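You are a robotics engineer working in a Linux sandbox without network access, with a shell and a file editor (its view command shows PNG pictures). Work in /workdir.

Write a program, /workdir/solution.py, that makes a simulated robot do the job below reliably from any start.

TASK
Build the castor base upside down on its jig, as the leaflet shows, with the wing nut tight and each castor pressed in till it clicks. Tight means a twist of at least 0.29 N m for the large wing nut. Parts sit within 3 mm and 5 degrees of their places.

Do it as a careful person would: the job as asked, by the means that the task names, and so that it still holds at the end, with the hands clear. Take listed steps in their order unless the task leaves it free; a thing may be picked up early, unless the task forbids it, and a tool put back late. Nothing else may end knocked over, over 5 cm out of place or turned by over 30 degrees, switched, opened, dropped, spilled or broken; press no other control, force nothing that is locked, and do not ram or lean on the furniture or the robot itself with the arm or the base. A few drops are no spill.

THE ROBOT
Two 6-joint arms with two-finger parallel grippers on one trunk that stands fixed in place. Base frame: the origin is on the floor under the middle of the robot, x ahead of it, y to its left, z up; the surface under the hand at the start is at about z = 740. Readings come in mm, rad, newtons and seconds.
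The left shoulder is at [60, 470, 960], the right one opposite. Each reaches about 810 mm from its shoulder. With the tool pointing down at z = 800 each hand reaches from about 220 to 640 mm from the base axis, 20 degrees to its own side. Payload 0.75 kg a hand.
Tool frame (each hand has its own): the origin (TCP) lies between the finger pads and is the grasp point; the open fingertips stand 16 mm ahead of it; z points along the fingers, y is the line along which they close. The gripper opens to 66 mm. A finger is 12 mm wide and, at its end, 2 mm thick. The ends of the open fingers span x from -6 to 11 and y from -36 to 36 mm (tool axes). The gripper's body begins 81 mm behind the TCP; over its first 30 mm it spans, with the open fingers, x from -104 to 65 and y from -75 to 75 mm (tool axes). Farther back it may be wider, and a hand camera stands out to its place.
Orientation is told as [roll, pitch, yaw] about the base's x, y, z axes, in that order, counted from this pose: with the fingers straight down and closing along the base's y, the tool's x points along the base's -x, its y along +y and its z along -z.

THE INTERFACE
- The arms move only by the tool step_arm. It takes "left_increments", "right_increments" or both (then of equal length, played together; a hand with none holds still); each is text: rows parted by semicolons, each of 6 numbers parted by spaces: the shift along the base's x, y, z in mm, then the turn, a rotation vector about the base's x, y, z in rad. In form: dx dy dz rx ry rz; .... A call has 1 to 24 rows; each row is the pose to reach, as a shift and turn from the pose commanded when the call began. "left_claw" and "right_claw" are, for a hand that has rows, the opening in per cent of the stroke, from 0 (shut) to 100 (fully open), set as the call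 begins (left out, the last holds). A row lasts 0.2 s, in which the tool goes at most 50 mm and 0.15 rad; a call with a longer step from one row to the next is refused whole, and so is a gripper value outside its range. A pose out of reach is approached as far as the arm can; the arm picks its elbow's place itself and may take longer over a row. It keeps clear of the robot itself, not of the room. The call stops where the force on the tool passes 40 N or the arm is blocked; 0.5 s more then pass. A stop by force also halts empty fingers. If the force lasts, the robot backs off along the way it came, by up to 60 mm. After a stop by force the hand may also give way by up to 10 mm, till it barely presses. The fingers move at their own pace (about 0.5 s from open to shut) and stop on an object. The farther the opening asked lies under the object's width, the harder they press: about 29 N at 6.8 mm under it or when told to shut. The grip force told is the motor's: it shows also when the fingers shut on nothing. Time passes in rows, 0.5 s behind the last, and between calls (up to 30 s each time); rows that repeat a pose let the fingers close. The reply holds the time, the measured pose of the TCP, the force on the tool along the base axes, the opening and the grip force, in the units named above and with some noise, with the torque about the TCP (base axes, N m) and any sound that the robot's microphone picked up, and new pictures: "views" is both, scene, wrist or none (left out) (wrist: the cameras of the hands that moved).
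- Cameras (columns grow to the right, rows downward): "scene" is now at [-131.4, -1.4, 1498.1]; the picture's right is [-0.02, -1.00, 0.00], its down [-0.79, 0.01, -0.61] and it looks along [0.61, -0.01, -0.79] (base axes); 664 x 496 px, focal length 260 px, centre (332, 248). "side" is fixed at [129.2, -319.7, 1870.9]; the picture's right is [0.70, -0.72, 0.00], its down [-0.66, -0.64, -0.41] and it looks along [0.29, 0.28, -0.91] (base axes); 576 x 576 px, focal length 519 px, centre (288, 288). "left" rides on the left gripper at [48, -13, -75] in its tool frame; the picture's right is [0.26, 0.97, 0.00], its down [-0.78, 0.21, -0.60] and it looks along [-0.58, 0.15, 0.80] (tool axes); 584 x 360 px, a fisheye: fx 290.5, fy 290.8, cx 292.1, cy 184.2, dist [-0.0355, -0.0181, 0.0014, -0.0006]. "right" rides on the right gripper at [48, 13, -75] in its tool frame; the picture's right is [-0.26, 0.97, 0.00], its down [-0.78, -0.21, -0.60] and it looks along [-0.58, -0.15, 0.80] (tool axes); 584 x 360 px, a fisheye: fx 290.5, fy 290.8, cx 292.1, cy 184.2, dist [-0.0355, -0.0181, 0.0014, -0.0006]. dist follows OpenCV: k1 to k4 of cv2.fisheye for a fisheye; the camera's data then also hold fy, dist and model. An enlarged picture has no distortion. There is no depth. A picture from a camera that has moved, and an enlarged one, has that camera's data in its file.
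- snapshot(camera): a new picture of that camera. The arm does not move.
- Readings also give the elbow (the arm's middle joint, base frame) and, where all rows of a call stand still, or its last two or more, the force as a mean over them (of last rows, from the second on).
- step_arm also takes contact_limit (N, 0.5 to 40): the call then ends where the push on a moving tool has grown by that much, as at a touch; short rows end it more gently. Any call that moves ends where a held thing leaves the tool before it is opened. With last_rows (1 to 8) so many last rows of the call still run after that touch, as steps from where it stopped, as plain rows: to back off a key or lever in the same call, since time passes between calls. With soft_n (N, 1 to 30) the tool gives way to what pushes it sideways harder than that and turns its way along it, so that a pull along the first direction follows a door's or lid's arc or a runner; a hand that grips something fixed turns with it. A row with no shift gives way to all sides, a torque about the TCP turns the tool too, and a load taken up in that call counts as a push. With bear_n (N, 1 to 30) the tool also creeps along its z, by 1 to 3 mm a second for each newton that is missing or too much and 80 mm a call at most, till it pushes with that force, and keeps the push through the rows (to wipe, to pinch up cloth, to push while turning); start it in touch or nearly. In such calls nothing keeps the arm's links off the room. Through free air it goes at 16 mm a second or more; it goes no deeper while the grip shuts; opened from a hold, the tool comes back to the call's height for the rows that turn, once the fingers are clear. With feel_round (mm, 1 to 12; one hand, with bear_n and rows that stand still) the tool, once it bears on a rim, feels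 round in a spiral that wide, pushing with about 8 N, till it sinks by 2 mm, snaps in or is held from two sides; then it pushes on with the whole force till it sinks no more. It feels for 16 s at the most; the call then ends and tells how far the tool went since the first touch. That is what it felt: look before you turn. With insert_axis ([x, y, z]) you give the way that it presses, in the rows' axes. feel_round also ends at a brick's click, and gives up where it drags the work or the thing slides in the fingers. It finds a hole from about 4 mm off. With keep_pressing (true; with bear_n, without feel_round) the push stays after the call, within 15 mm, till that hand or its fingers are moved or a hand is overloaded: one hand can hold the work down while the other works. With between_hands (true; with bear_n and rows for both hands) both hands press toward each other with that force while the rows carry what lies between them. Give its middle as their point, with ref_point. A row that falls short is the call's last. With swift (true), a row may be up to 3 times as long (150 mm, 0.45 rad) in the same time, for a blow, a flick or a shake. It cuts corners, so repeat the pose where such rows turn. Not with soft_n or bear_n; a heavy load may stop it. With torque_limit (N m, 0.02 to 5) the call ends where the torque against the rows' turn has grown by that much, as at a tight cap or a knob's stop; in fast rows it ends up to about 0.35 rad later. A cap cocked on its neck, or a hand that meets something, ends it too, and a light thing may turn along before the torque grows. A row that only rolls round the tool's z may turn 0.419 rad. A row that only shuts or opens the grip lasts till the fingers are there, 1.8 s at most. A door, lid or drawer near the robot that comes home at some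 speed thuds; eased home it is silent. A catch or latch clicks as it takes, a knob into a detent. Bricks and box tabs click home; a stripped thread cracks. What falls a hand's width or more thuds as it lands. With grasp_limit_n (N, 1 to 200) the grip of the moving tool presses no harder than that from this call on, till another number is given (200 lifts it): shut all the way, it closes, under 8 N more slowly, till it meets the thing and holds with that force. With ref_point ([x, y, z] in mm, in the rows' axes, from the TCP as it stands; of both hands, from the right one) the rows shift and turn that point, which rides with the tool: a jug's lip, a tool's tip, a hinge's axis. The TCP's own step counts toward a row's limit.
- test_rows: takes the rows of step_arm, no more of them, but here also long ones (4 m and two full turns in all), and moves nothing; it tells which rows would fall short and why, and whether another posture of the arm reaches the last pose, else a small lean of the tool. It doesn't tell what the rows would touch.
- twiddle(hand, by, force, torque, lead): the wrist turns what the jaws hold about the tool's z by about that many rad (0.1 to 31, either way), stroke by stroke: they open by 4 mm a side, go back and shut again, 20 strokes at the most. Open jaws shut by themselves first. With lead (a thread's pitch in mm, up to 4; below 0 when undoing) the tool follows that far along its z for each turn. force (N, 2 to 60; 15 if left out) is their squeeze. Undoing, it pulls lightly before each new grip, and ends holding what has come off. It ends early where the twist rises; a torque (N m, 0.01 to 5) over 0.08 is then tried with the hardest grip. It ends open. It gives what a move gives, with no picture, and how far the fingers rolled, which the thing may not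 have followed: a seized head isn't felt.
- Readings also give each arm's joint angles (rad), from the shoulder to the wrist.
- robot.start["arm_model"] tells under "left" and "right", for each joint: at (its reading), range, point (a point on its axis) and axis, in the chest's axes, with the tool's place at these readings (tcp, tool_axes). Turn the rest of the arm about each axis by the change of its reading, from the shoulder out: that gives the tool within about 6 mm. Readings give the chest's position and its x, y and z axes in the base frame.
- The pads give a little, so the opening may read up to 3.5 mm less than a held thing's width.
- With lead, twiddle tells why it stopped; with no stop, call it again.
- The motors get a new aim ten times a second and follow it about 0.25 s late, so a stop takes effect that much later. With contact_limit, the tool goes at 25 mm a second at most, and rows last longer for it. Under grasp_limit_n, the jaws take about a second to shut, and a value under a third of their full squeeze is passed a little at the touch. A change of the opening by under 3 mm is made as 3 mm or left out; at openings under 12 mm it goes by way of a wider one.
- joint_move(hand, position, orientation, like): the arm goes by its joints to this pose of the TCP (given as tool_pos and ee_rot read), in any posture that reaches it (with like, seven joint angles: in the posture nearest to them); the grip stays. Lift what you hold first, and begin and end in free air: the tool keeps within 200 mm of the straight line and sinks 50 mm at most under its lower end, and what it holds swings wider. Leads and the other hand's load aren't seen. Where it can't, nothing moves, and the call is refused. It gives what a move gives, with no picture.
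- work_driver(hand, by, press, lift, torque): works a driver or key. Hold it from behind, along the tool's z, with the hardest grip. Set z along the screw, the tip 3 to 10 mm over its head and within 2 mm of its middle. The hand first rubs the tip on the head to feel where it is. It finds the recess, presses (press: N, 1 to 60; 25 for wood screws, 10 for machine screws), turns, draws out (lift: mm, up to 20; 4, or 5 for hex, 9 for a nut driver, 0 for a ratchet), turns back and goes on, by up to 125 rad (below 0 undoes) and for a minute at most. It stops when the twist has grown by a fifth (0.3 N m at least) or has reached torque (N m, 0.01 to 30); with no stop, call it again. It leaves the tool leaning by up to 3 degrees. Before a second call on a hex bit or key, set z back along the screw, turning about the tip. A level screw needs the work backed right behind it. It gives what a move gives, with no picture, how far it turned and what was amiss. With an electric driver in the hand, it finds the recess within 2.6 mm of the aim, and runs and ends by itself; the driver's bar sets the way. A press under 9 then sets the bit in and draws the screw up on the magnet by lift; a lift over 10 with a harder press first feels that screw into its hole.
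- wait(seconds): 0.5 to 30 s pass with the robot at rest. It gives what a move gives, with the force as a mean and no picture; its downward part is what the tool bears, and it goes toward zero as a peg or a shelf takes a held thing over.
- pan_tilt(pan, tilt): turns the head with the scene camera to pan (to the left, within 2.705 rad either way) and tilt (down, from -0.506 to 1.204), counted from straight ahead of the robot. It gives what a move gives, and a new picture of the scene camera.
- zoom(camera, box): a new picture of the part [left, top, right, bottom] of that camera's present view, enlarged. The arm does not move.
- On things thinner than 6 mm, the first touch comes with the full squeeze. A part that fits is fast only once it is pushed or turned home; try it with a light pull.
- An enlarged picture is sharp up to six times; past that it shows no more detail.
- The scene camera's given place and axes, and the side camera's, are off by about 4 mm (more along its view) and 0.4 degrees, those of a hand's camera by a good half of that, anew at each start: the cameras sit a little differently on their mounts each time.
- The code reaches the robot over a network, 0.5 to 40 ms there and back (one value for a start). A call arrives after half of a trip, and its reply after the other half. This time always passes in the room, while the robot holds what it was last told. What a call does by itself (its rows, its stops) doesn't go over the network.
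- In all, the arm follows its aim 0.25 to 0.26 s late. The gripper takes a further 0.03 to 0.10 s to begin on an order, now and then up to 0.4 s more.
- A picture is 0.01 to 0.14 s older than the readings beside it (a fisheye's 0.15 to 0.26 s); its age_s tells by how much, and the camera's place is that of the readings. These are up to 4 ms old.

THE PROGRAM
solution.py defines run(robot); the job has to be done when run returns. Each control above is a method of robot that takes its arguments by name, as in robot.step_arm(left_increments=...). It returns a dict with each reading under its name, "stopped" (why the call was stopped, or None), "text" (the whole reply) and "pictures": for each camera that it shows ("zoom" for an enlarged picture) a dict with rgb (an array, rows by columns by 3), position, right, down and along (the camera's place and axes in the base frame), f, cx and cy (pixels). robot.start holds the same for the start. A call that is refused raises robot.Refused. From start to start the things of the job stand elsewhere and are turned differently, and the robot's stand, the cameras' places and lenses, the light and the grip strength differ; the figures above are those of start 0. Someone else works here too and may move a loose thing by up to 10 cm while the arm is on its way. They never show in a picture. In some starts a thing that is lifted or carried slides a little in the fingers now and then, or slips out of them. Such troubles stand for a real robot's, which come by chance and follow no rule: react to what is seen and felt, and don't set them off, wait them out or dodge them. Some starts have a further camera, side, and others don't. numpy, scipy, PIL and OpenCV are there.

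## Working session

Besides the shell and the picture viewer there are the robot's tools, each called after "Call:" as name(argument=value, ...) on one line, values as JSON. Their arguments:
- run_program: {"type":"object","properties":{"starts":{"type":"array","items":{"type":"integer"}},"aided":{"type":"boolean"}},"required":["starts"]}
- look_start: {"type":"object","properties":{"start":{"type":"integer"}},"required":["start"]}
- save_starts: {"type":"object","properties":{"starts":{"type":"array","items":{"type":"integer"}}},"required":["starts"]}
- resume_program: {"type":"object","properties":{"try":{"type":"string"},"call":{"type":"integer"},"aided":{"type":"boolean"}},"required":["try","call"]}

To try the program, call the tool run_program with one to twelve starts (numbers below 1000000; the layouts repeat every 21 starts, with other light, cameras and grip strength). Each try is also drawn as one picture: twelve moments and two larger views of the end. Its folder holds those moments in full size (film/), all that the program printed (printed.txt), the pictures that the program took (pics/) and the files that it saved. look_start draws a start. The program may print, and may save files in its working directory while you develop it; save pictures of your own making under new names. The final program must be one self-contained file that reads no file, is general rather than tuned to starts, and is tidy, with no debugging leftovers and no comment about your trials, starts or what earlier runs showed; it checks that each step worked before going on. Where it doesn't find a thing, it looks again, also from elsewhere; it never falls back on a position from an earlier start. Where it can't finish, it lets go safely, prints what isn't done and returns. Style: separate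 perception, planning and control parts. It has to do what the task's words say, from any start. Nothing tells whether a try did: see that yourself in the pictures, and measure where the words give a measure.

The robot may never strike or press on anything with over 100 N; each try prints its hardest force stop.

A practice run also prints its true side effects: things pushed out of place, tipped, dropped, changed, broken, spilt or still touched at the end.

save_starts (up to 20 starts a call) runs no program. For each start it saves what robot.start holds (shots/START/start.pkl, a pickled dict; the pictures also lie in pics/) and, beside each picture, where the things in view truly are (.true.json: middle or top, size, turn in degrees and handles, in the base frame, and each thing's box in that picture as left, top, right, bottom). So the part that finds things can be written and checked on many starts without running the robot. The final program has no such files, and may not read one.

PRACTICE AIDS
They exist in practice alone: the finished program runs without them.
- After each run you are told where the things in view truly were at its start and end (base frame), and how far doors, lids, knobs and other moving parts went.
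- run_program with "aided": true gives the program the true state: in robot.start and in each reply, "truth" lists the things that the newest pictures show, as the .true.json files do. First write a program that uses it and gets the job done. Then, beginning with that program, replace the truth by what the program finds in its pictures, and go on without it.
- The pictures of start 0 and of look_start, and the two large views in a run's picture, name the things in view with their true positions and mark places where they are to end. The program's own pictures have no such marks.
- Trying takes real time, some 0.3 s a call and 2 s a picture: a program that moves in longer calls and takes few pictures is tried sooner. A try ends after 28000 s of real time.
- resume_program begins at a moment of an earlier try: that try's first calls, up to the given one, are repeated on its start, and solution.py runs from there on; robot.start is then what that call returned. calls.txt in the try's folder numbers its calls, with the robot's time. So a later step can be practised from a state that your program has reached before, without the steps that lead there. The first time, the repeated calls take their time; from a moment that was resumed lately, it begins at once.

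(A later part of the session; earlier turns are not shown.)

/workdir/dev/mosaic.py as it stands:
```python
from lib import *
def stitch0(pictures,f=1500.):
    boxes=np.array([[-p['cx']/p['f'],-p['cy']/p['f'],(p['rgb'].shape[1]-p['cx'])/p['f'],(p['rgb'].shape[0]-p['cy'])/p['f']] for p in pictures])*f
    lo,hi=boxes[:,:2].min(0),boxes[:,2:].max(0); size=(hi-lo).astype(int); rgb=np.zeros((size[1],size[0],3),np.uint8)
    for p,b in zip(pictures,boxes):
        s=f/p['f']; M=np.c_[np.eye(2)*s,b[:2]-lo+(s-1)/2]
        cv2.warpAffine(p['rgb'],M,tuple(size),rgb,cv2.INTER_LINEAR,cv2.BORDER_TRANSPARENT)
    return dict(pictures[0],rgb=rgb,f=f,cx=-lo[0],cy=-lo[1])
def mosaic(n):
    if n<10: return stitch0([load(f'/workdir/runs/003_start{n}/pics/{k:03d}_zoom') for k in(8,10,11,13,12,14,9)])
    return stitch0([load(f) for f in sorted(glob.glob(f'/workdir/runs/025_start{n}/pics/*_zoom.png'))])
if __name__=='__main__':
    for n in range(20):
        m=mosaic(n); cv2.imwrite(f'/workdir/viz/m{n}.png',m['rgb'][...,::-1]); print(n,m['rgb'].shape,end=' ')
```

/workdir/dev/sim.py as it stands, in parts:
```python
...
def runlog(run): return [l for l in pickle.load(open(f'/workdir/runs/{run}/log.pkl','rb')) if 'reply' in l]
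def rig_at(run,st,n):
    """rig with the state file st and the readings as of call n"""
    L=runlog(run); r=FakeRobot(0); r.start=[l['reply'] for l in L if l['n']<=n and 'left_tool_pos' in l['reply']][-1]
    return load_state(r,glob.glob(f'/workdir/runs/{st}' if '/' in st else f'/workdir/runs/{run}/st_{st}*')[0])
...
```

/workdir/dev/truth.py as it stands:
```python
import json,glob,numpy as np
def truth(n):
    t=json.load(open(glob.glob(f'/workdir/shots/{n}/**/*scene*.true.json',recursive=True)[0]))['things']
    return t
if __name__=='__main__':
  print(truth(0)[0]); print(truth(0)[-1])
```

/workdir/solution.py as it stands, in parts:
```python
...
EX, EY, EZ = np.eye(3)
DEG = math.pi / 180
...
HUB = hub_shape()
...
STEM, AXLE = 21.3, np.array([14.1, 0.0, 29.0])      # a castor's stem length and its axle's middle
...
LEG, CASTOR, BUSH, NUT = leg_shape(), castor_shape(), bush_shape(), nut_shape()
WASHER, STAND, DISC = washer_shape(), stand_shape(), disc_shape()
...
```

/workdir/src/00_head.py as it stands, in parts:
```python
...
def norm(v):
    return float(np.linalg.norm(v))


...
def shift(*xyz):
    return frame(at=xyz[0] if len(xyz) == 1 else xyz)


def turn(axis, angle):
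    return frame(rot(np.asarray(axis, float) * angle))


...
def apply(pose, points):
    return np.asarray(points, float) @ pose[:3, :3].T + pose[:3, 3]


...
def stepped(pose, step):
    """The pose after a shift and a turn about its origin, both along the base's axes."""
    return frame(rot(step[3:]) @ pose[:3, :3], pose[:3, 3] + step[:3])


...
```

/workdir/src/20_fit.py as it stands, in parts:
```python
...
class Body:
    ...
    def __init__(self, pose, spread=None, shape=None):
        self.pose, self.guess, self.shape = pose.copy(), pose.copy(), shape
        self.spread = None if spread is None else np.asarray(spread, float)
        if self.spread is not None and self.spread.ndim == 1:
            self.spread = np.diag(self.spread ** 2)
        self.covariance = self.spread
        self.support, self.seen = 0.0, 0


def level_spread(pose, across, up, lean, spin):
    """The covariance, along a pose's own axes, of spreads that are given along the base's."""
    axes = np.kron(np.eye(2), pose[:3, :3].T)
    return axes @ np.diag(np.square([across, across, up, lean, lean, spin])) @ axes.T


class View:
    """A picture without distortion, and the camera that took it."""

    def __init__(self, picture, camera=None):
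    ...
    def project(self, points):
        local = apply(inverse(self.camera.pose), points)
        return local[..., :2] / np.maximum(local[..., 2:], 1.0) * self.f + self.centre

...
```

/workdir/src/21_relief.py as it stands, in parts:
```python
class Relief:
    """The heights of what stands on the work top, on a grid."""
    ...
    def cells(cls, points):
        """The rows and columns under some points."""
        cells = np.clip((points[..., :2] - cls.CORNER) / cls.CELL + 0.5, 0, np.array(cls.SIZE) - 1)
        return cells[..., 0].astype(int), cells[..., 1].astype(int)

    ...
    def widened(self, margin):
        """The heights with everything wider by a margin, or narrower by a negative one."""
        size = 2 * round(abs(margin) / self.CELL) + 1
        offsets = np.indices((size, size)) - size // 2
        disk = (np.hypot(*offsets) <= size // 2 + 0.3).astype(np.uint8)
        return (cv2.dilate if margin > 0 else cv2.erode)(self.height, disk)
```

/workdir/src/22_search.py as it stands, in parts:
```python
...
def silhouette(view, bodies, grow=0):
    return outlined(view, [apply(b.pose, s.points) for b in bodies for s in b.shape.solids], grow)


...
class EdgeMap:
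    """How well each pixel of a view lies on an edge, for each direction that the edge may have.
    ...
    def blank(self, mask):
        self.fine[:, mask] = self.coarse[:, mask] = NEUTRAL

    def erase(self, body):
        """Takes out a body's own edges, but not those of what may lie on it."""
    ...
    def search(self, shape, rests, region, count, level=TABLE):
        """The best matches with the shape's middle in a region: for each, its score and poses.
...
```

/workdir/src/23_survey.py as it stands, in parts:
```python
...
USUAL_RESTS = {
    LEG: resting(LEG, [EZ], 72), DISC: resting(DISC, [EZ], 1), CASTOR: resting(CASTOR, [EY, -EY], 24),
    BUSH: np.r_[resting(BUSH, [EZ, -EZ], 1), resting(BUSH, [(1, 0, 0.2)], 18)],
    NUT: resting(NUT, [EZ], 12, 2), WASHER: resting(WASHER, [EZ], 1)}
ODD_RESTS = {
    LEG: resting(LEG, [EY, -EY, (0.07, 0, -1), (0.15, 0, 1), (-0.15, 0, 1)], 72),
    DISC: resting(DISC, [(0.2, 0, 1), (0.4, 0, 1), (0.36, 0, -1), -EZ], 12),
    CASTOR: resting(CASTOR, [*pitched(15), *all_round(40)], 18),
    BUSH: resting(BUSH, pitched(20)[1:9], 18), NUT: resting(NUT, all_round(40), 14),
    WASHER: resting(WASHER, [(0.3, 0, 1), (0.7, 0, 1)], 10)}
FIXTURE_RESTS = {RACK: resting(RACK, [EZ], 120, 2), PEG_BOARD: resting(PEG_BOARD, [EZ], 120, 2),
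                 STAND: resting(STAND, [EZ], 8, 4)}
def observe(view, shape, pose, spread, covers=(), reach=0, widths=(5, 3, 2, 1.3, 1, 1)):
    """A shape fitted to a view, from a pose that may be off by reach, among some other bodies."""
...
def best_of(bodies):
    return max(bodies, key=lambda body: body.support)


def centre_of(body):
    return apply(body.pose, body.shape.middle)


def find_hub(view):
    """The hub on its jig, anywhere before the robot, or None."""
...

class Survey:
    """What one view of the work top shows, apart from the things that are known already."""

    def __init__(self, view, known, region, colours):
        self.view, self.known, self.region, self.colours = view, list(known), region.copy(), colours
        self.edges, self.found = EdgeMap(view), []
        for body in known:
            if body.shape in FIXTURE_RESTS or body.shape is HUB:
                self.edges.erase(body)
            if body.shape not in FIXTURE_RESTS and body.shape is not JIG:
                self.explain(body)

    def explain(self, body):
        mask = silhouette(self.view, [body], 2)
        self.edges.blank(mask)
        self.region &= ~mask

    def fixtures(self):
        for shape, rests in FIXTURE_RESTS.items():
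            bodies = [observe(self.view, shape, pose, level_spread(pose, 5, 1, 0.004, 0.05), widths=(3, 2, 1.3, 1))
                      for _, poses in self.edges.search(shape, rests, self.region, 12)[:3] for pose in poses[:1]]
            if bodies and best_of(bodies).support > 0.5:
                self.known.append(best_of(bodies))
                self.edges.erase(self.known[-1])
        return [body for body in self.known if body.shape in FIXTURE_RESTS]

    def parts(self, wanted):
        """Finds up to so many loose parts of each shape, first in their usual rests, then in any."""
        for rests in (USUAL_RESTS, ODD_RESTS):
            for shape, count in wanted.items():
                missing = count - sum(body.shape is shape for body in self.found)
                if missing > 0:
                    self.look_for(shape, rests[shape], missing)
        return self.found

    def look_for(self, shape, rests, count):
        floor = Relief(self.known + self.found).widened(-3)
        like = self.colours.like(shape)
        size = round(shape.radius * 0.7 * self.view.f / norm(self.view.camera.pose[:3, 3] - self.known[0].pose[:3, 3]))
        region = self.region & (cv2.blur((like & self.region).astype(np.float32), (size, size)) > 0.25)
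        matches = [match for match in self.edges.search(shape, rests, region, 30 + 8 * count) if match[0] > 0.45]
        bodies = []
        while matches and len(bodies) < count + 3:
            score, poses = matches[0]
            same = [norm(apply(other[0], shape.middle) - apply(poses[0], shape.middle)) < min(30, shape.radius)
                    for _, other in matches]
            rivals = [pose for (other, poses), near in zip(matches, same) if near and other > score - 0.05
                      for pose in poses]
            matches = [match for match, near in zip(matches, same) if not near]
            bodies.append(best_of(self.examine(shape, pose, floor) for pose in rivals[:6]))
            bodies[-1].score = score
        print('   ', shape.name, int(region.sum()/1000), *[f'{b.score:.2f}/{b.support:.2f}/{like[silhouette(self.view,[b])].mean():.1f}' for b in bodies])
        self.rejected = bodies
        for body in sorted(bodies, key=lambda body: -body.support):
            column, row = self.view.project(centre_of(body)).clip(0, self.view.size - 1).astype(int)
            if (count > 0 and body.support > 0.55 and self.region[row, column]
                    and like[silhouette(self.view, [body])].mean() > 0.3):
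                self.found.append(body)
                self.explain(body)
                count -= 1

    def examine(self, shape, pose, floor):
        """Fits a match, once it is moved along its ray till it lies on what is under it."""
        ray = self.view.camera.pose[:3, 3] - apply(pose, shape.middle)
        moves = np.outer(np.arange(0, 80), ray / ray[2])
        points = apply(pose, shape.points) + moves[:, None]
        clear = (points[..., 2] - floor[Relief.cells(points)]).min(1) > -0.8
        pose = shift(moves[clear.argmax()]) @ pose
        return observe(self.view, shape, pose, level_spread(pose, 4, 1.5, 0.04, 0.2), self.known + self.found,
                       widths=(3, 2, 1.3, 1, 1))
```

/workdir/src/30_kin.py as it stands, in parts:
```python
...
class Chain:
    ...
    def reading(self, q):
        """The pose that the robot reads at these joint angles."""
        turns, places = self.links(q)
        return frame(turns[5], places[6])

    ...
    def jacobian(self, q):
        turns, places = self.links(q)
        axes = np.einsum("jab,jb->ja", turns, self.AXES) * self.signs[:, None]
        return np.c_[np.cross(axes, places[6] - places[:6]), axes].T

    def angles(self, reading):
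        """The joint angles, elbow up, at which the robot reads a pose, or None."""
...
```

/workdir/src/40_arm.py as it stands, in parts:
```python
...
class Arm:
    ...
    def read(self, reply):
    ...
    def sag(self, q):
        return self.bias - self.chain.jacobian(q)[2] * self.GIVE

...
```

View /workdir/viz/a.png

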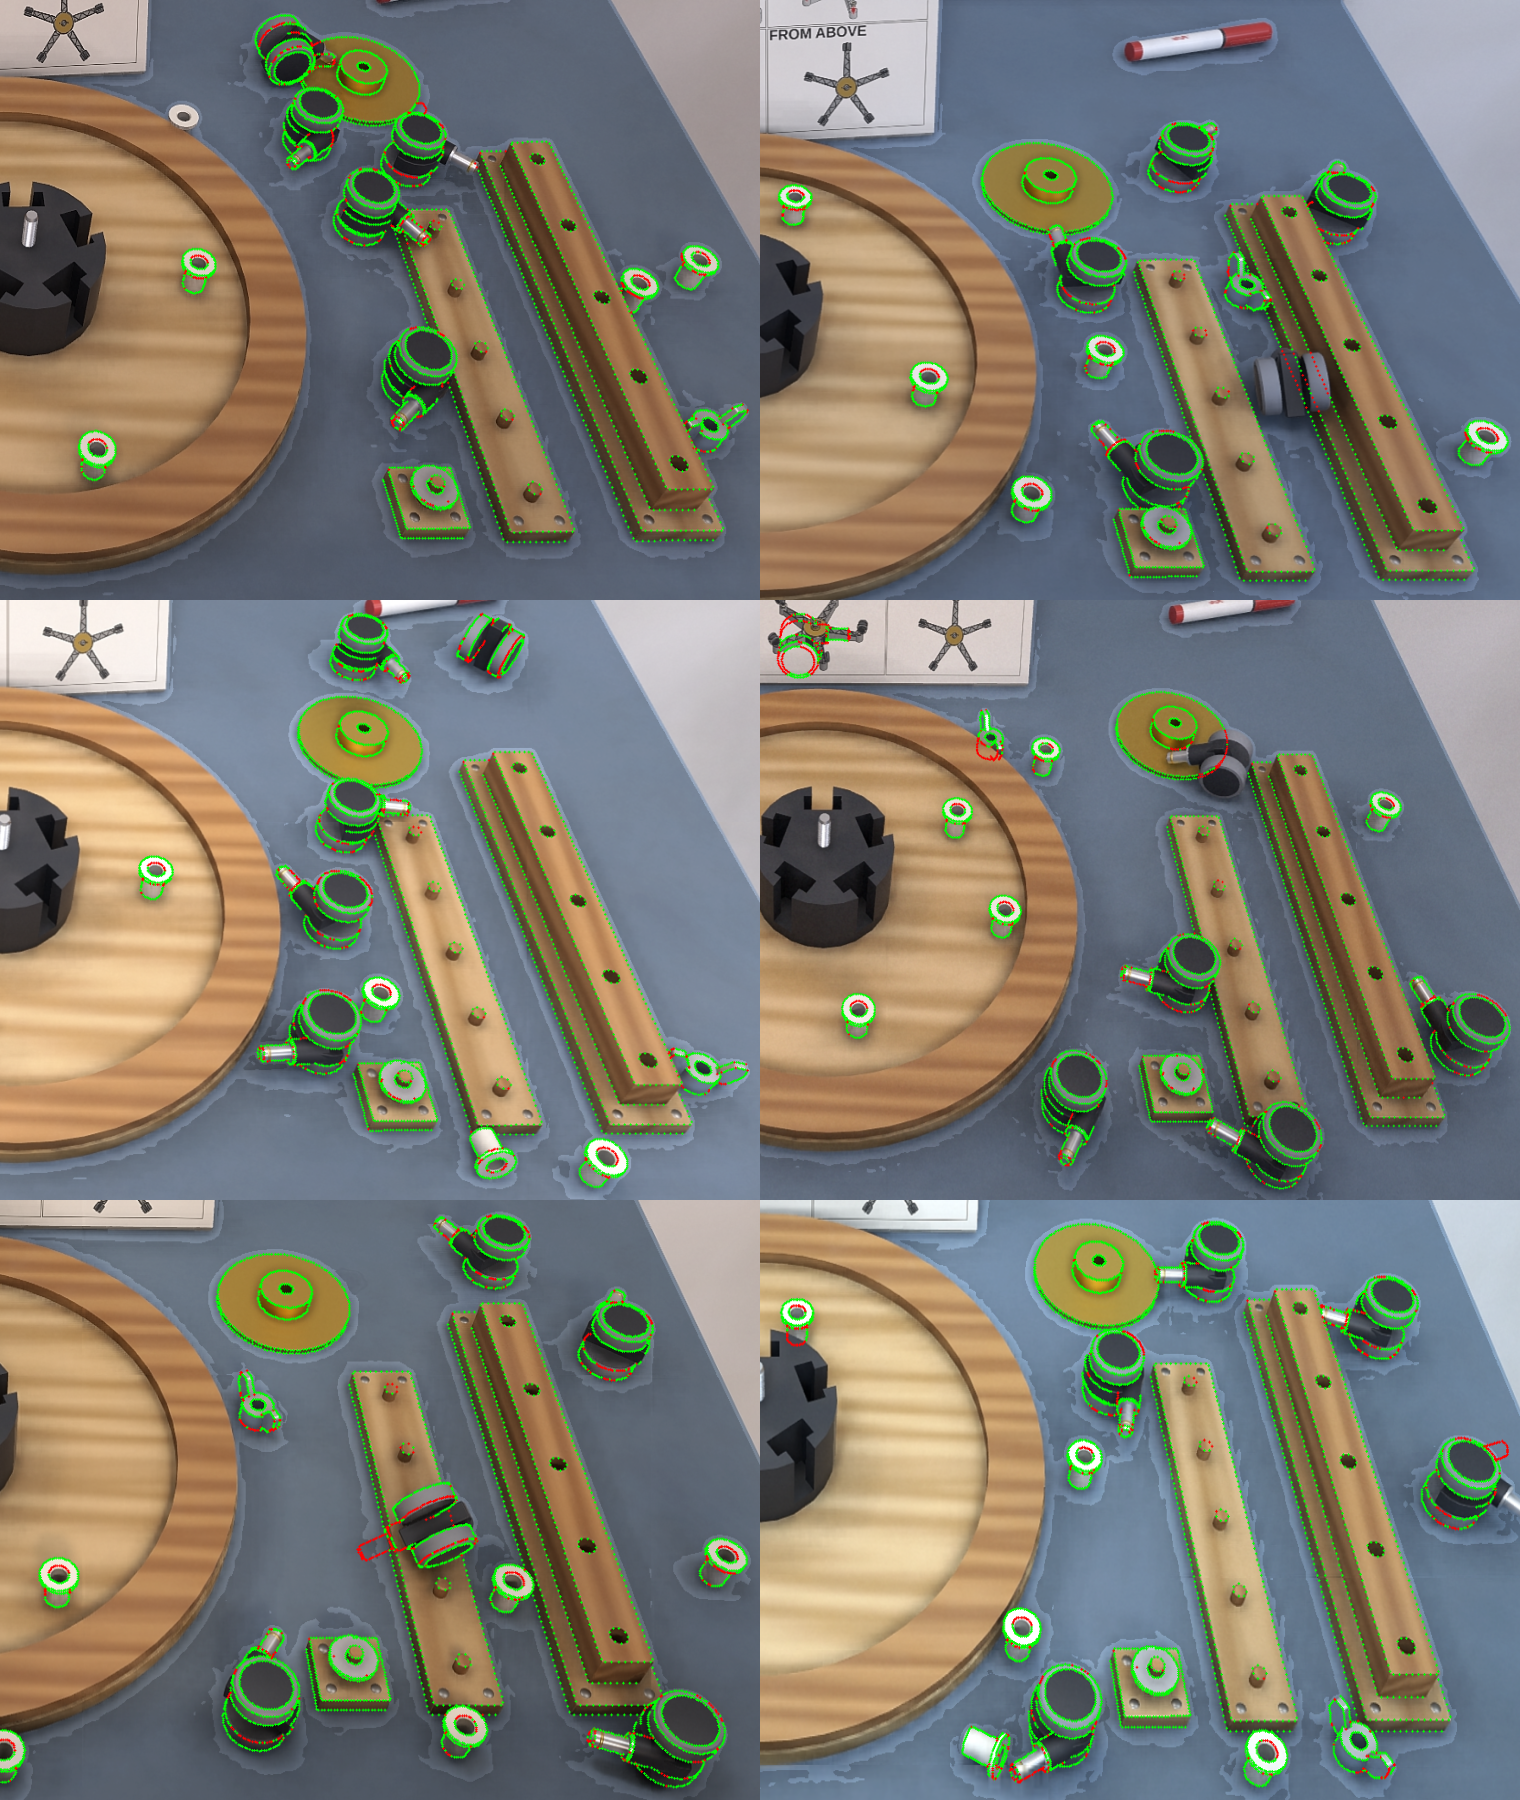

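```bash
cd /workdir; cat dev/e_8.py | cut -c1-260; cat runs/016*/notes.txt | cut -c1-200; echo; cat runs/017*/notes.txt | cut -c1-200; ls runs/016* runs/017*
```

```text
def snd(rig): return [l for l in rig.text.split('\n') if 'sound' in l or 'click' in l or 'heard' in l]
def main(robot):
    rig,s=load_state(robot,'/workdir/runs/015_start0/st_bush_39.pkl'); L,R=rig.arms; H=s['hub']; leg=s['leg']; sock=leg@shift(SOCKET,0,SOCKET_TOP+FLANGE); R.sync()
    scene=rig.call('pan_tilt',pan=0,tilt=.85)['pictures']['scene']; TIP=np.array([3.8,0,16.2])
    C=pickle.load(open('/workdir/dev/castor0.pkl','rb')); z=C[:3,2]; A=aimR(heading(-z),30*DEG,math.pi); R.line(raised(R.pose,80))
    up=np.sign(C[2,1]); held=pick(R,CASTOR,C,A,AXLE+[0,up*12,0],62,'castor',spin=.1,lift=140,held_spread=[1,1,1,.05,.08,.05])
    best=None
    for a in np.arange(24)*15*DEG:
        G=frame(rot(EZ*a),sock[:3,3])@inverse(held); q=R.chain.solve(G,.15); q2=R.chain.solve(raised(G,70),.1)
        if q is not None and q2 is not None:
            c=G[:3,2]@leg[:3,0]; note(a/DEG,q,c)
            if best is None or c<best[0]: best=(c,a)
    goal=lambda z:frame(rot(EZ*best[1]),sock[:3,3]+[0,0,z])@inverse(held)
    go(R,goal(130)); R.line(goal(50)); held=look_held(R,CASTOR,held,'c_h2',[1,1,1,.03,.05,.03]); pt=apply(held,[0,0,-STEM])
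    R.line(goal(STEM+6),pace=10); R.settle(goal(STEM+5),.6,2,.7*DEG,point=pt); note('at',untwist(inverse(sock)@R.pose@held)*U,R.force); headzoom(rig,scene,sock[:3,3],1560); R.picture()
    for z in(STEM-4,STEM-11,2,-8):
        R.line(goal(z),pace=4,free=False); note('down',z,R.stopped,untwist(inverse(sock)@R.pose@held)*U,R.force,snd(rig))
    held=look_held(R,CASTOR,held,'c_h3',[1,1,1,.03,.05,.03]); R.line(R.pose,free=False); C=R.pose@held; R.grip(62,2); R.line(back(R.pose,50)); R.line(raised(R.pose,70)); headzoom(rig,scene,sock[:3,3],1560)
    az=heading(sock[:3,3]-R.chain.shoulder)
    for roll in(0,1.5):
        A=aimR(az,0,roll); go(R,frame(A,C[:3,3]+[0,0,95]+A[:,0]*-20)); v=R.picture(corners(Body(C,None,CASTOR))); b=observe(v,CASTOR,C,level_spread(C,2,4,.05,.2),reach=6); snap('stands',v,[b]); C=b.pose; note('stands',b.support,untwist(inverse(sock)@C)*U)
    save_state(rig,'stands',hub=H,leg=leg,castor=C)
[6 142s] castor 0.69 344 [-2.12 -1.28  1.08  0.22  0.08  0.05]
[8 145s] miss [ 0.23 -0.45 -0.49 -0.08  0.06 -0.16]
[8 145s] miss [ 0.23 -0.45 -0.49 -0.08  0.06 -0.16] [1.  1.2 1.1]
[9 146s] grip 38.60 29.30 [ 0.01  0.14 -0.4   0.11  0.15 -0.28]
[10 149s] lift 38.60 [ 0.8 -0.2 -3. ]
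[11 149s] castor_held 0.75 248 [ 0.03 -0.08 -0.09  0.18 -0.19  0.2 ] [0.05 0.1  0.06 0.19 0.16 0.31]
[11 149s] 45.00 [ 1.27  0.97  1.1  -0.84  1.73  2.28] -0.12
[11 149s] 60.00 [ 1.31  0.82  1.39 -0.96  1.49  2.29] -0.34
[11 149s] 75.00 [ 1.34  0.7   1.65 -1.12  1.27  2.32] -0.53
[11 149s] 90.00 [ 1.34  0.59  1.89 -1.35  1.07  2.4 ] -0.69
[11 149s] 105.00 [ 1.3   0.5   2.1  -1.67  0.89  2.52] -0.80
[11 149s] 120.00 [ 1.22  0.42  2.26 -2.11  0.77  2.72] -0.86
[11 149s] 165.00 [ 0.71  0.39  2.35  2.4   0.75 -2.8 ] -0.68
[11 149s] 180.00 [ 0.58  0.44  2.23  1.9   0.85 -2.6 ] -0.52
[11 149s] 195.00 [ 0.51  0.52  2.05  1.51  1.01 -2.45] -0.32
[11 149s] 210.00 [ 0.48  0.61  1.84  1.24  1.2  -2.37] -0.10
[11 149s] 225.00 [ 0.49  0.73  1.6   1.04  1.41 -2.33] 0.12
[11 149s] 240.00 [ 0.52  0.86  1.33  0.89  1.64 -2.32] 0.34
[11 149s] 255.00 [ 0.57  1.    1.02  0.78  1.88 -2.33] 0.54
[14 155s] c_h2 0.74 248 [ 1.73 -0.56 -0.84 -0.13 -3.39 -0.52] [0.05 0.1  0.06 0.18 0.15 0.3 ]
[17 158s] at [ -0.73   0.14  27.29   0.1   -0.54 -96.47] [-0.5 -1.7  0.7]
[20 160s] down 17.30 False [ -0.03   1.22  19.7    0.11   0.28 -96.1 ] [-1.6  0.2  3.4] []
[21 161s] down 10.30 False [ -1.98  -0.31  11.97  -0.22   0.08 -96.14] [-1.1 -2.   1.9] []
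[22 163s] down 2 False [ -1.69   0.75   4.58  -0.1    0.58 -95.81] [0.3 2.2 2.5] []
[23 164s] down -8 False [ -4.59  -2.69  -0.79  -0.2    1.54 -95.02] [-2.6 -3.2  7.9] []
[24 164s] c_h3 0.56 248 [-0.94  0.01  0.44 -0.06  1.82  0.16] [0.1  0.15 0.1  0.29 0.23 0.36]
[31 174s] stands 0.21 [ -2.8   -1.35  -0.04   1.15   4.96 -94.68]
[33 177s] stands 0.21 [ -0.24  -0.81   0.42   0.99   1.62 -93.43]
[33 177s] state stands

[6 142s] castor 0.67 345 [-1.89 -1.47  1.38  0.2  -0.05  0.15]
[8 145s] miss [ 0.18 -0.31  0.25  0.26 -0.11 -0.23]
[8 145s] miss [ 0.18 -0.31  0.25  0.26 -0.11 -0.23] [-0.4  0.   1.2]
[9 146s] grip 44.20 29.40 [ 0.38 -0.11  0.35  0.26 -0.11 -0.24]
[10 149s] lift 44.20 [ 1.  -0.2 -1.9]
[11 149s] castor_held 0.78 242 [ 0.03 -0.18 -0.11  0.07  0.35  0.34] [0.05 0.09 0.06 0.19 0.15 0.3 ]
[11 149s] (np.float64(-0.8066745312256686), np.float64(2.0943951023931953), array([ 1.16,  0.41,  2.2 , -2.01,  0.62,  2.58]))
[14 155s] c_h2 0.76 [ 0.05 -0.11 -0.07  0.08  0.07  0.25]
[14 155s]  leg 0.80 [ 0.45 -0.05 -0.77 -0.19 -0.09 -0.51] [0.35 0.1  0.25 0.15 0.16 0.07]
[14 155s]  bush 0.70 [ -0.15  -0.52 -24.41  -0.05   0.06  -0.  ] tip [-0.35  1.53 19.61]
[16 157s] at [ -0.47   0.28  26.78  -0.02  -0.44 -95.28] [ 0.  -0.7  2.1]
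[17 157s] hover 0.76 [-0.05  0.06 -0.   -0.06 -0.16 -0.41]
[17 157s]  leg 0.78 [ 0.16  0.14  0.22 -0.03 -0.08  0.17] [0.28 0.1  0.25 0.14 0.16 0.08]
[17 157s]  bush 0.70 [  0.51  -0.79 -24.12  -0.01   0.1   -0.  ] tip [-0.17  0.02  5.31]
[19 159s] state hover
[20 160s] down 17.30 False [  0.22   2.3   15.36  -0.06  -0.33 -96.13] [ 0.8 -0.8  1. ] ["right joints allow a turn about the tool's z of: [0.524, -5.585]", 'stops so far: 1, the hardest at 44 N']
[21 160s] d17 0.76 [ 0.02 -0.08 -0.09 -0.02  0.16  0.35]
[21 160s]  leg 0.77 [-0.06 -1.06  0.32  0.06 -0.06  0.71] [0.24 0.09 0.23 0.13 0.14 0.08]
[21 160s]  bush 0.68 [  0.62  -0.29 -24.44  -0.     0.03  -0.  ] tip [-0.51  0.53 -6.24]
[22 161s] down 10.30 False [  0.72   0.39   7.81   0.21  -0.65 -96.38] [0.4 0.3 0.8] ["right joints allow a turn about the tool's z of: [0.524, -2.443]", 'stops so far: 1, the hardest at 44 N']
[23 161s] d10 0.77 [-0.01  0.01  0.01  0.02  0.03  0.04]
[23 161s]  leg 0.75 [ 0.06  0.04  0.05  0.06  0.01 -0.12] [0.22 0.09 0.24 0.13 0.14 0.09]
[23 161s]  bush 0.69 [  1.05  -0.02 -24.54  -0.02   0.04  -0.  ] tip [  0.99   0.42 -13.49]
[24 163s] down 2 False [ -1.9    0.28   2.42  -0.29  -0.55 -96.75] [-0.6 -2.2  2. ] ["right joints allow a turn about the tool's z of: [0.349, -5.585]", 'stops so far: 1, the hardest at 44 N']
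[25 163s] d2 0.75 [-0.07 -0.    0.04  0.02  0.1  -0.02]
[25 163s]  leg 0.73 [ 0.62  0.23  0.   -0.07  0.1  -0.1 ] [0.18 0.11 0.26 0.13 0.15 0.09]
[25 163s]  bush 0.68 [  0.04  -0.09 -24.67  -0.03  -0.    -0.  ] tip [ -1.15   0.14 -18.99]
[26 164s] down -5 False [ -2.61  -0.32   0.89  -0.57   0.82 -96.06] [-5.1 -3.4 12.3] ["right joints allow a turn about the tool's z of: [0.349, -2.094]", 'stops so far: 1, the hardest at 44 N']
[27 164s] d-5 0.78 [-0.05  0.78  0.07  1.57 -0.05 -0.27]
[27 164s]  leg 0.73 [ 0.02  0.5  -0.34 -0.02  0.07 -0.19] [0.17 0.1  0.26 0.13 0.14 0.09]
[27 164s]  bush 0.69 [ -0.18  -0.17 -24.73  -0.04  -0.03  -0.  ] tip [ -1.24   0.25 -20.09]
[28 166s] down -12 False [ -3.51   0.27  -0.47  -0.83   1.57 -95.71] [-8.9 -9.7 18.6] ["right joints allow a turn about the tool's z of: [0.349, -1.92]", 'heard: snap', 'stops so far: 1, the hardest a
[29 166s] d-12 0.74 [-0.33  2.48  0.81  4.2  -0.21 -1.41]
[29 166s]  leg 0.72 [ 0.15 -0.09  0.15 -0.09 -0.1  -0.03] [0.16 0.1  0.23 0.12 0.13 0.08]
[29 166s]  bush 0.68 [  0.15   0.26 -25.03  -0.05  -0.05   0.  ] tip [  0.07   0.21 -21.11]
[34 171s] state stands
runs/016_start0:
calls.txt
film
film.png
log.pkl
notes.txt
pics
printed.txt
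s006_castor.jpg
s011_castor_held.jpg
s014_c_h2.jpg
s024_c_h3.jpg
s031_stands.jpg
s033_stands.jpg
solution.py
st_stands_33.pkl

runs/017_start0:
calls.txt
film
film.png
log.pkl
notes.txt
pics
printed.txt
s006_castor.jpg
s011_castor_held.jpg
s014_c_h2.jpg
s017_hover.jpg
s021_d17.jpg
s023_d10.jpg
s025_d2.jpg
s027_d-5.jpg
s029_d-12.jpg
solution.py
st_hover_19.pkl
st_stands_34.pkl
```

```bash
cd /workdir; python3 - <<'EOF'
s=open('src/20_fit.py').read()
s=s.replace('''        self.support, self.seen = 0.0, 0

''','''        self.support, self.seen = 0.0, 0

    @property
    def evidence(self):
        """How many more of its edge samples found an edge than would by chance."""
        return self.seen * (self.support - 0.35)

    @property
    def centre(self):
        return apply(self.pose, self.shape.middle)

''',1)
open('src/20_fit.py','w').write(s)
s=open('src/23_survey.py').read()
s=s.replace('''def centre_of(body):
    return apply(body.pose, body.shape.middle)


''','').replace('centre_of(body)','body.centre').replace("key=lambda body: body.support)\n\n","key=lambda body: body.evidence)\n\n",1)
s=s.replace('''FIXTURE_RESTS =''','''LOOK_ALIKES = {     # turns of a part that leave most of its outline as it is
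    CASTOR: [shift(AXLE) @ turn(EY, k * 15 * DEG) @ turn(EZ, flip) @ shift(-AXLE)
             for k in range(24) for flip in (0, math.pi)]}
FIXTURE_RESTS =''',1)
a=s.index('class Survey:')
s=s[:a]+'''class Survey:
    """What one view of the work top shows, apart from the things that are known already."""

    def __init__(self, view, known, region, colours):
        self.view, self.known, self.region, self.colours = view, list(known), region.copy(), colours
        self.edges, self.found = EdgeMap(view), []
        for body in known:
            self.explain(body)

    def explain(self, body):
        """Takes a thing out of the search, but not what may lie on a flat one."""
        if body.shape in (HUB, DISC, *FIXTURE_RESTS):
            self.edges.erase(body)
        if body.shape not in (JIG, DISC, *FIXTURE_RESTS):
            mask = silhouette(self.view, [body], 2)
            self.edges.blank(mask)
            self.region &= ~mask

    def fixtures(self):
        for shape, rests in FIXTURE_RESTS.items():
            matches = self.edges.search(shape, rests, self.region, 12)
            bodies = [observe(self.view, shape, poses[0], level_spread(poses[0], 5, 1, 0.004, 0.05),
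                              widths=(3, 2, 1.3, 1)) for _, poses in matches[:3]]
            if bodies and best_of(bodies).support > 0.5:
                self.known.append(best_of(bodies))
                self.explain(self.known[-1])
        return [body for body in self.known if body.shape in FIXTURE_RESTS]

    def strange(self):
        """The pixels that show neither the bare work top nor a thing that is known."""
        return ~self.colours.bare & ~silhouette(self.view, self.known + self.found, 12)

    def parts(self, wanted):
        """Finds up to so many loose parts of each shape, first in their usual rests, then in any."""
        for rests, least in ((USUAL_RESTS, 0.6), (ODD_RESTS, 0.52)):
            for shape, count in wanted.items():
                missing = count - sum(body.shape is shape for body in self.found)
                if missing > 0:
                    self.look_for(shape, rests[shape] if rests is USUAL_RESTS
                                  else np.r_[USUAL_RESTS[shape], rests[shape]], missing, least)
        return self.found

    def likely_region(self, shape, like):
        """Where a part's middle may be: among pixels of its colour, but not on some broad thing."""
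        if shape is LEG:
            return self.region & like
        scale = self.view.f / norm(self.view.camera.pose[:3, 3] - self.known[0].centre)
        broad = cv2.morphologyEx(self.strange().astype(np.uint8), cv2.MORPH_OPEN,
                                 np.ones((round(30 * scale), round(200 * scale)), np.uint8))
        like = like & self.region & (broad == 0)
        return self.region & (cv2.blur(like.astype(np.float32), (round(shape.radius * 0.7 * scale),) * 2) > 0.25)

    def look_for(self, shape, rests, count, least):
        floor, like = Relief(self.known + self.found).widened(-3), self.colours.like(shape)
        matches = self.edges.search(shape, rests, self.likely_region(shape, like), 30 + 8 * count)
        matches = [(score, poses, apply(poses[0], shape.middle)) for score, poses in matches if score > 0.45]
        bodies = []
        while matches and len(bodies) < count + 5 and sum(b.support > 0.62 for b in bodies) < count:
            score, _, place = matches[0]
            same = [norm(other - place) < min(30, shape.radius) for _, _, other in matches]
            rivals = [pose for (other, poses, _), near in zip(matches, same) if near and other > score - 0.06
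                      for pose in poses]
            matches = [match for match, near in zip(matches, same) if not near]
            bodies.append(self.examine(shape, rivals[:8], floor))
            bodies[-1].score = score
            if like[silhouette(self.view, bodies[-1:])].mean() < 0.4:
                bodies[-1].support = 0.0
        print('   ', shape.name, *[f'{b.score:.2f}/{b.support:.2f}' for b in bodies])
        self.rejected = bodies
        for body in sorted(bodies, key=lambda body: -body.support):
            column, row = self.view.project(body.centre).clip(0, self.view.size - 1).astype(int)
            if count > 0 and body.support > least and self.region[row, column]:
                self.found.append(body)
                self.explain(body)
                count -= 1

    def examine(self, shape, poses, floor):
        """The best fit from some matches, and from the turns of that fit that look much like it."""
        covers = self.known + self.found
        body = best_of(self.settled(shape, pose, floor, covers) for pose in poses)
        if shape in LOOK_ALIKES and body.support > 0.42:
            turned = [observe(self.view, shape, body.pose @ change, None, covers, widths=(1.5,))
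                      for change in LOOK_ALIKES[shape]]
            turned.sort(key=lambda other: -other.evidence)
            body = best_of([body] + [self.settled(shape, other.pose, floor, covers) for other in turned[:3]])
        return body

    def settled(self, shape, pose, floor, covers):
        """Fits a match, once it is moved along its ray till it lies on what is under it."""
        ray = self.view.camera.pose[:3, 3] - apply(pose, shape.middle)
        moves = np.outer(np.arange(-30, 90), ray / ray[2])
        points = apply(pose, shape.points) + moves[:, None]
        clear = (points[..., 2] - floor[Relief.cells(points)]).min(1) > -0.8
        pose = shift(moves[clear.argmax()]) @ pose
        return observe(self.view, shape, pose, level_spread(pose, 4, 1.5, 0.06, 0.2), covers,
                       widths=(3, 2, 1.3, 1, 1))
'''
open('src/23_survey.py','w').write(s)
EOF
cat > dev/six.py <<'EOF'
import cv2,numpy as np,sys
ims=[cv2.imread(f'/workdir/viz/d{n}.png') for n in sys.argv[1:]]
ims=[cv2.resize(i[:,int(i.shape[1]*.5):],(640,500),interpolation=cv2.INTER_AREA) for i in ims]
cv2.imwrite('/workdir/viz/a.png',np.vstack([np.hstack(ims[i:i+3]) for i in range(0,len(ims),3)]))
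EOF
cd dev; export OMP_NUM_THREADS=1; python3 d5.py 11 12 14 >/tmp/o1 & python3 d5.py 16 19 0 > /tmp/o2; wait; cat /tmp/o1 /tmp/o2 | cut -c1-150; python3 six.py 11 12 14 16 19 0
```

```text
11 hub [-2.4  5.7] 0.4
    leg 0.93/0.77 0.92/0.80 0.88/0.77 0.85/0.74 0.84/0.81
    clamp disc 0.74/0.65
    castor 0.83/0.74 0.80/0.71 0.78/0.72 0.76/0.68 0.52/0.00 0.48/0.41 0.48/0.53 0.47/0.39
    washer 0.67/0.80
    bush 0.83/0.69 0.82/0.69 0.81/0.71 0.70/0.66 0.66/0.60 0.63/0.61 0.60/0.42 0.59/0.44 0.59/0.53 0.59/0.69
    wing nut 0.69/0.69
    castor 0.77/0.69
   ['0.83', '0.74', '0.76'] {} 0.7 1.9 4.2
12 hub [-3.8 -4.3] 0.0
    leg 0.90/0.77 0.89/0.77 0.87/0.78 0.87/0.76 0.83/0.72
    clamp disc 0.89/0.80
    castor 0.79/0.69 0.75/0.67 0.71/0.68 0.69/0.68 0.59/0.68
    washer 0.68/0.77
    bush 0.84/0.69 0.82/0.69 0.80/0.68 0.78/0.69 0.77/0.67
    wing nut 0.76/0.71
    castor 0.61/0.47 0.56/0.54 0.53/0.39
   ['0.77', '0.81', '0.75'] {} 0.6 1.9 3.5
14 hub [ 3.6 -4.1] -0.0
    leg 0.92/0.78 0.88/0.77 0.87/0.80 0.84/0.72 0.81/0.77
    clamp disc 0.90/0.79
    castor 0.79/0.67 0.78/0.68 0.75/0.63 0.73/0.69 0.53/0.00 0.47/0.39
    washer 0.69/0.77
    bush 0.82/0.71 0.80/0.68 0.77/0.67 0.77/0.68 0.77/0.66
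    wing nut 0.71/0.69
    castor 0.66/0.52 0.56/0.49 0.53/0.00 0.52/0.52 0.47/0.00
   ['0.83', '0.79', '0.75'] {'castor': 4} 0.7 2.2 4.3
16 hub [2.1 1.4] -0.2
    leg 0.91/0.80 0.89/0.77 0.87/0.78 0.86/0.73 0.84/0.71
    clamp disc 0.83/0.72
    castor 0.79/0.67 0.78/0.71 0.76/0.66 0.72/0.66 0.52/0.00 0.46/0.35
    washer 0.76/0.78
    bush 0.85/0.73 0.85/0.71 0.83/0.69 0.80/0.71 0.80/0.69
    wing nut 0.60/0.71
    castor 0.68/0.67
   ['0.83', '0.70', '0.76'] {} 0.7 2.0 4.2
19 hub [2.5 2.6] -0.0
    leg 0.92/0.78 0.89/0.79 0.88/0.79 0.88/0.79 0.87/0.76
    clamp disc 0.94/0.83
    castor 0.82/0.72 0.81/0.70 0.79/0.68 0.73/0.68 0.54/0.00
    washer 0.77/0.80
    bush 0.83/0.69 0.81/0.68 0.81/0.71 0.76/0.65 0.75/0.70
    wing nut 0.75/0.63
    castor 0.54/0.60 0.53/0.00 0.49/0.00 0.47/0.00
   ['0.81', '0.73', '0.76'] {} 0.6 1.7 3.1
0 hub [-3.2  7.5] 0.2
    leg 0.90/0.78 0.90/0.79 0.89/0.76 0.88/0.77 0.84/0.73
    clamp disc 0.92/0.82
    castor 0.80/0.66 0.78/0.69 0.75/0.65 0.74/0.69 0.69/0.65
    washer 0.77/0.79
    bush 0.84/0.74 0.82/0.71 0.75/0.71 0.74/0.67 0.73/0.65
    wing nut 0.77/0.70
   ['0.82', '0.82', '0.76'] {} 1.1 2.7 2.8
```

View /workdir/viz/a.png

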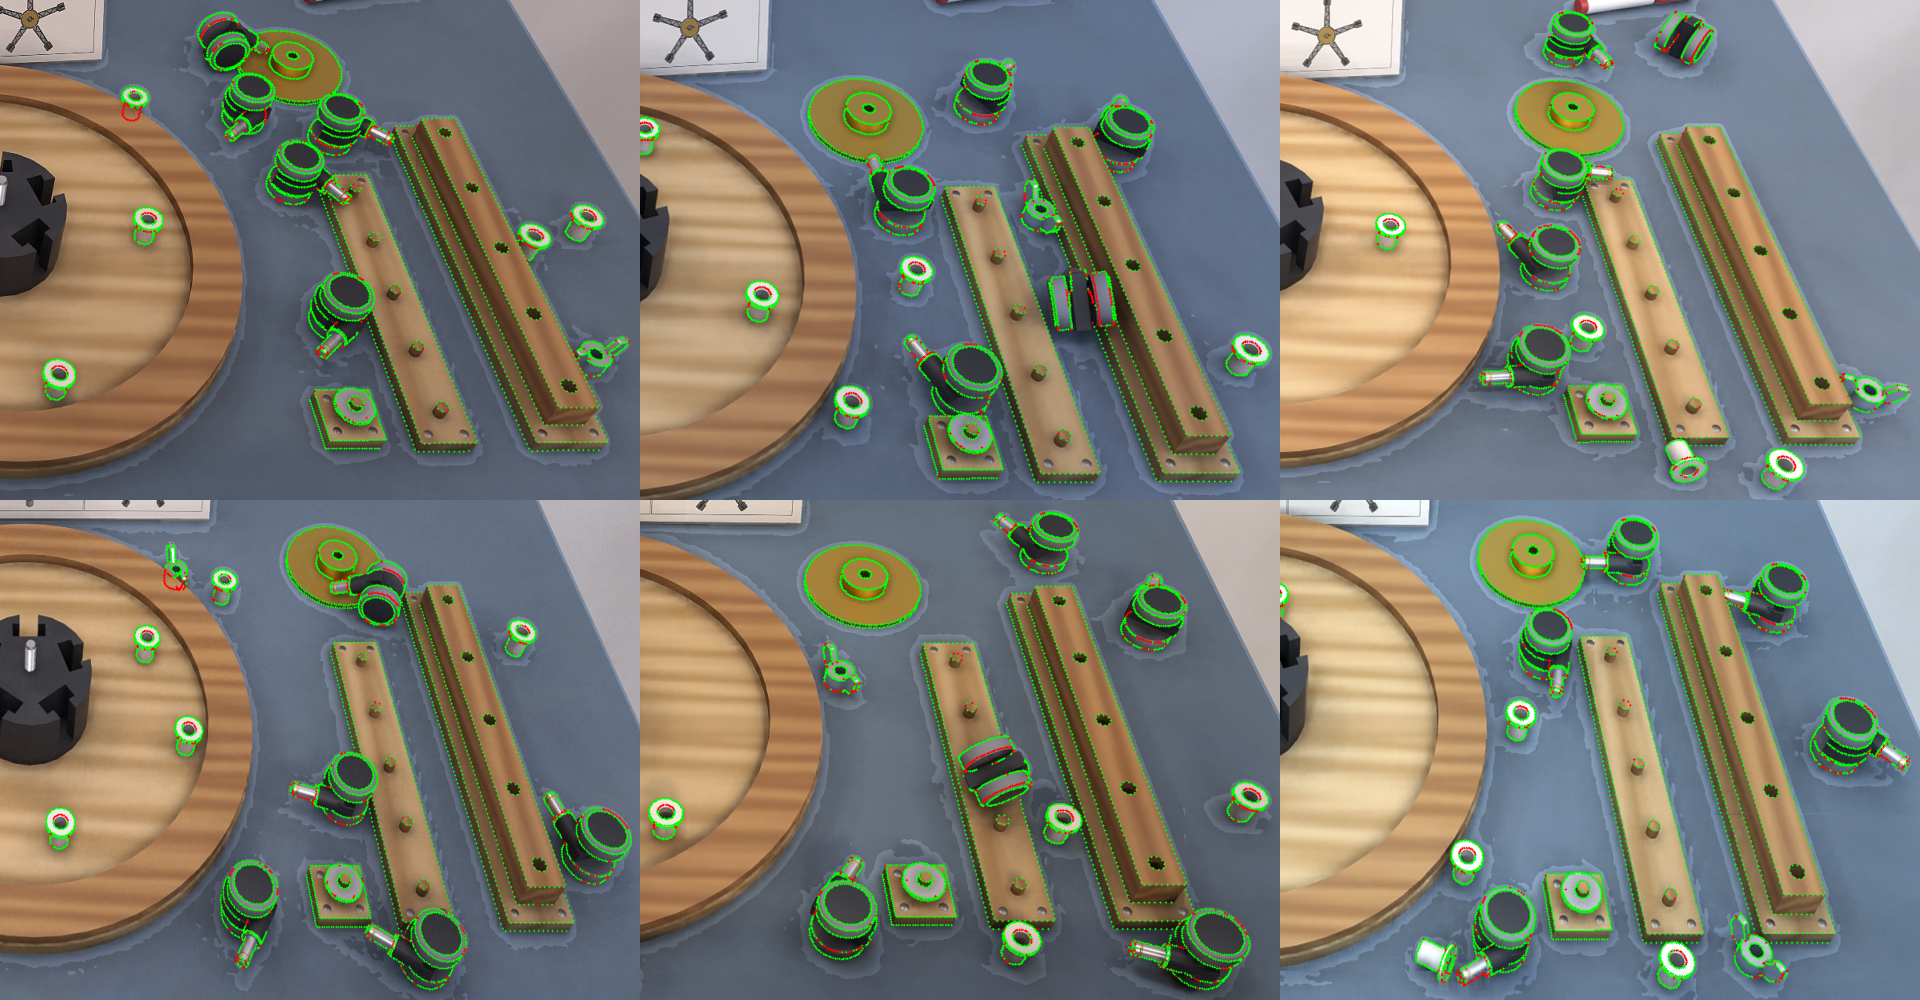

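```bash
cd /workdir/dev; sed -i 's/(ODD_RESTS, 0.52)/(ODD_RESTS, 0.48)/; s/len(bodies) < count + 5/len(bodies) < count + 8/' ../src/23_survey.py; (export OMP_NUM_THREADS=1; python3 d5.py $(seq 0 19) > /tmp/o1 &) ; cat > k1.py <<'EOF'
from sim import *
np.set_printoptions(precision=2,suppress=True,linewidth=170)
L=runlog('017_start0'); rig,s=rig_at('017_start0','hover',19); R=rig.right; T=R.chain.reading(R.aim)
for l in L:
    if l['n']>19 and l['n']<31 and l['name']=='step_arm':
        row=np.array(l['args']['right_increments'].split(';')[-1].split(),float); T=stepped(T,row); R.read(l['reply']); aim=R.chain.angles(T)
        J=R.chain.jacobian(R.q); tau=J[:3].T@R.force/1000+J[3:].T@R.torque
        print(l['n'],'lag',(aim-R.q+R.sag(R.q))/DEG,'tau',tau,R.force,R.torque)
print(R.q)
EOF
python3 k1.py
```

```text
20 lag [ 0.07  0.46  0.26  0.2  -0.27 -0.49] tau [-0.5  -0.39 -0.12  0.08  0.17  0.07] [ 0.8 -0.8  1. ] [0.04 0.13 0.02]
22 lag [-0.12  0.48  0.32  0.25 -0.17 -0.29] tau [-0.08 -0.43 -0.41 -0.05  0.14  0.03] [0.4 0.3 0.8] [ 0.03  0.01 -0.01]
24 lag [ 0.03  0.6  -0.13 -0.36  0.04 -0.01] tau [-0.36 -0.58  0.33  0.14  0.19  0.02] [-0.6 -2.2  2. ] [-0.01  0.13  0.03]
26 lag [-0.36  1.17  0.5  -0.04 -0.69  0.56] tau [ 0.88 -4.73 -1.28 -0.29  1.15 -0.08] [-5.1 -3.4 12.3] [-0.23  0.11 -0.09]
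28 lag [-0.12  1.91  0.3  -0.29 -0.92  1.37] tau [ 0.57 -6.74 -0.32 -0.07  2.13 -0.19] [-8.9 -9.7 18.6] [-0.27 -0.06 -0.08]
30 lag [-0.23  0.41 -0.07  0.21 -0.45 -0.66] tau [ 0.54 -2.01  0.75  0.23  0.58  0.04] [-5.5 -4.9  6.2] [-0.03 -0.06 -0.17]
[ 1.17  0.44  2.21 -2.11  0.7   2.68]
```

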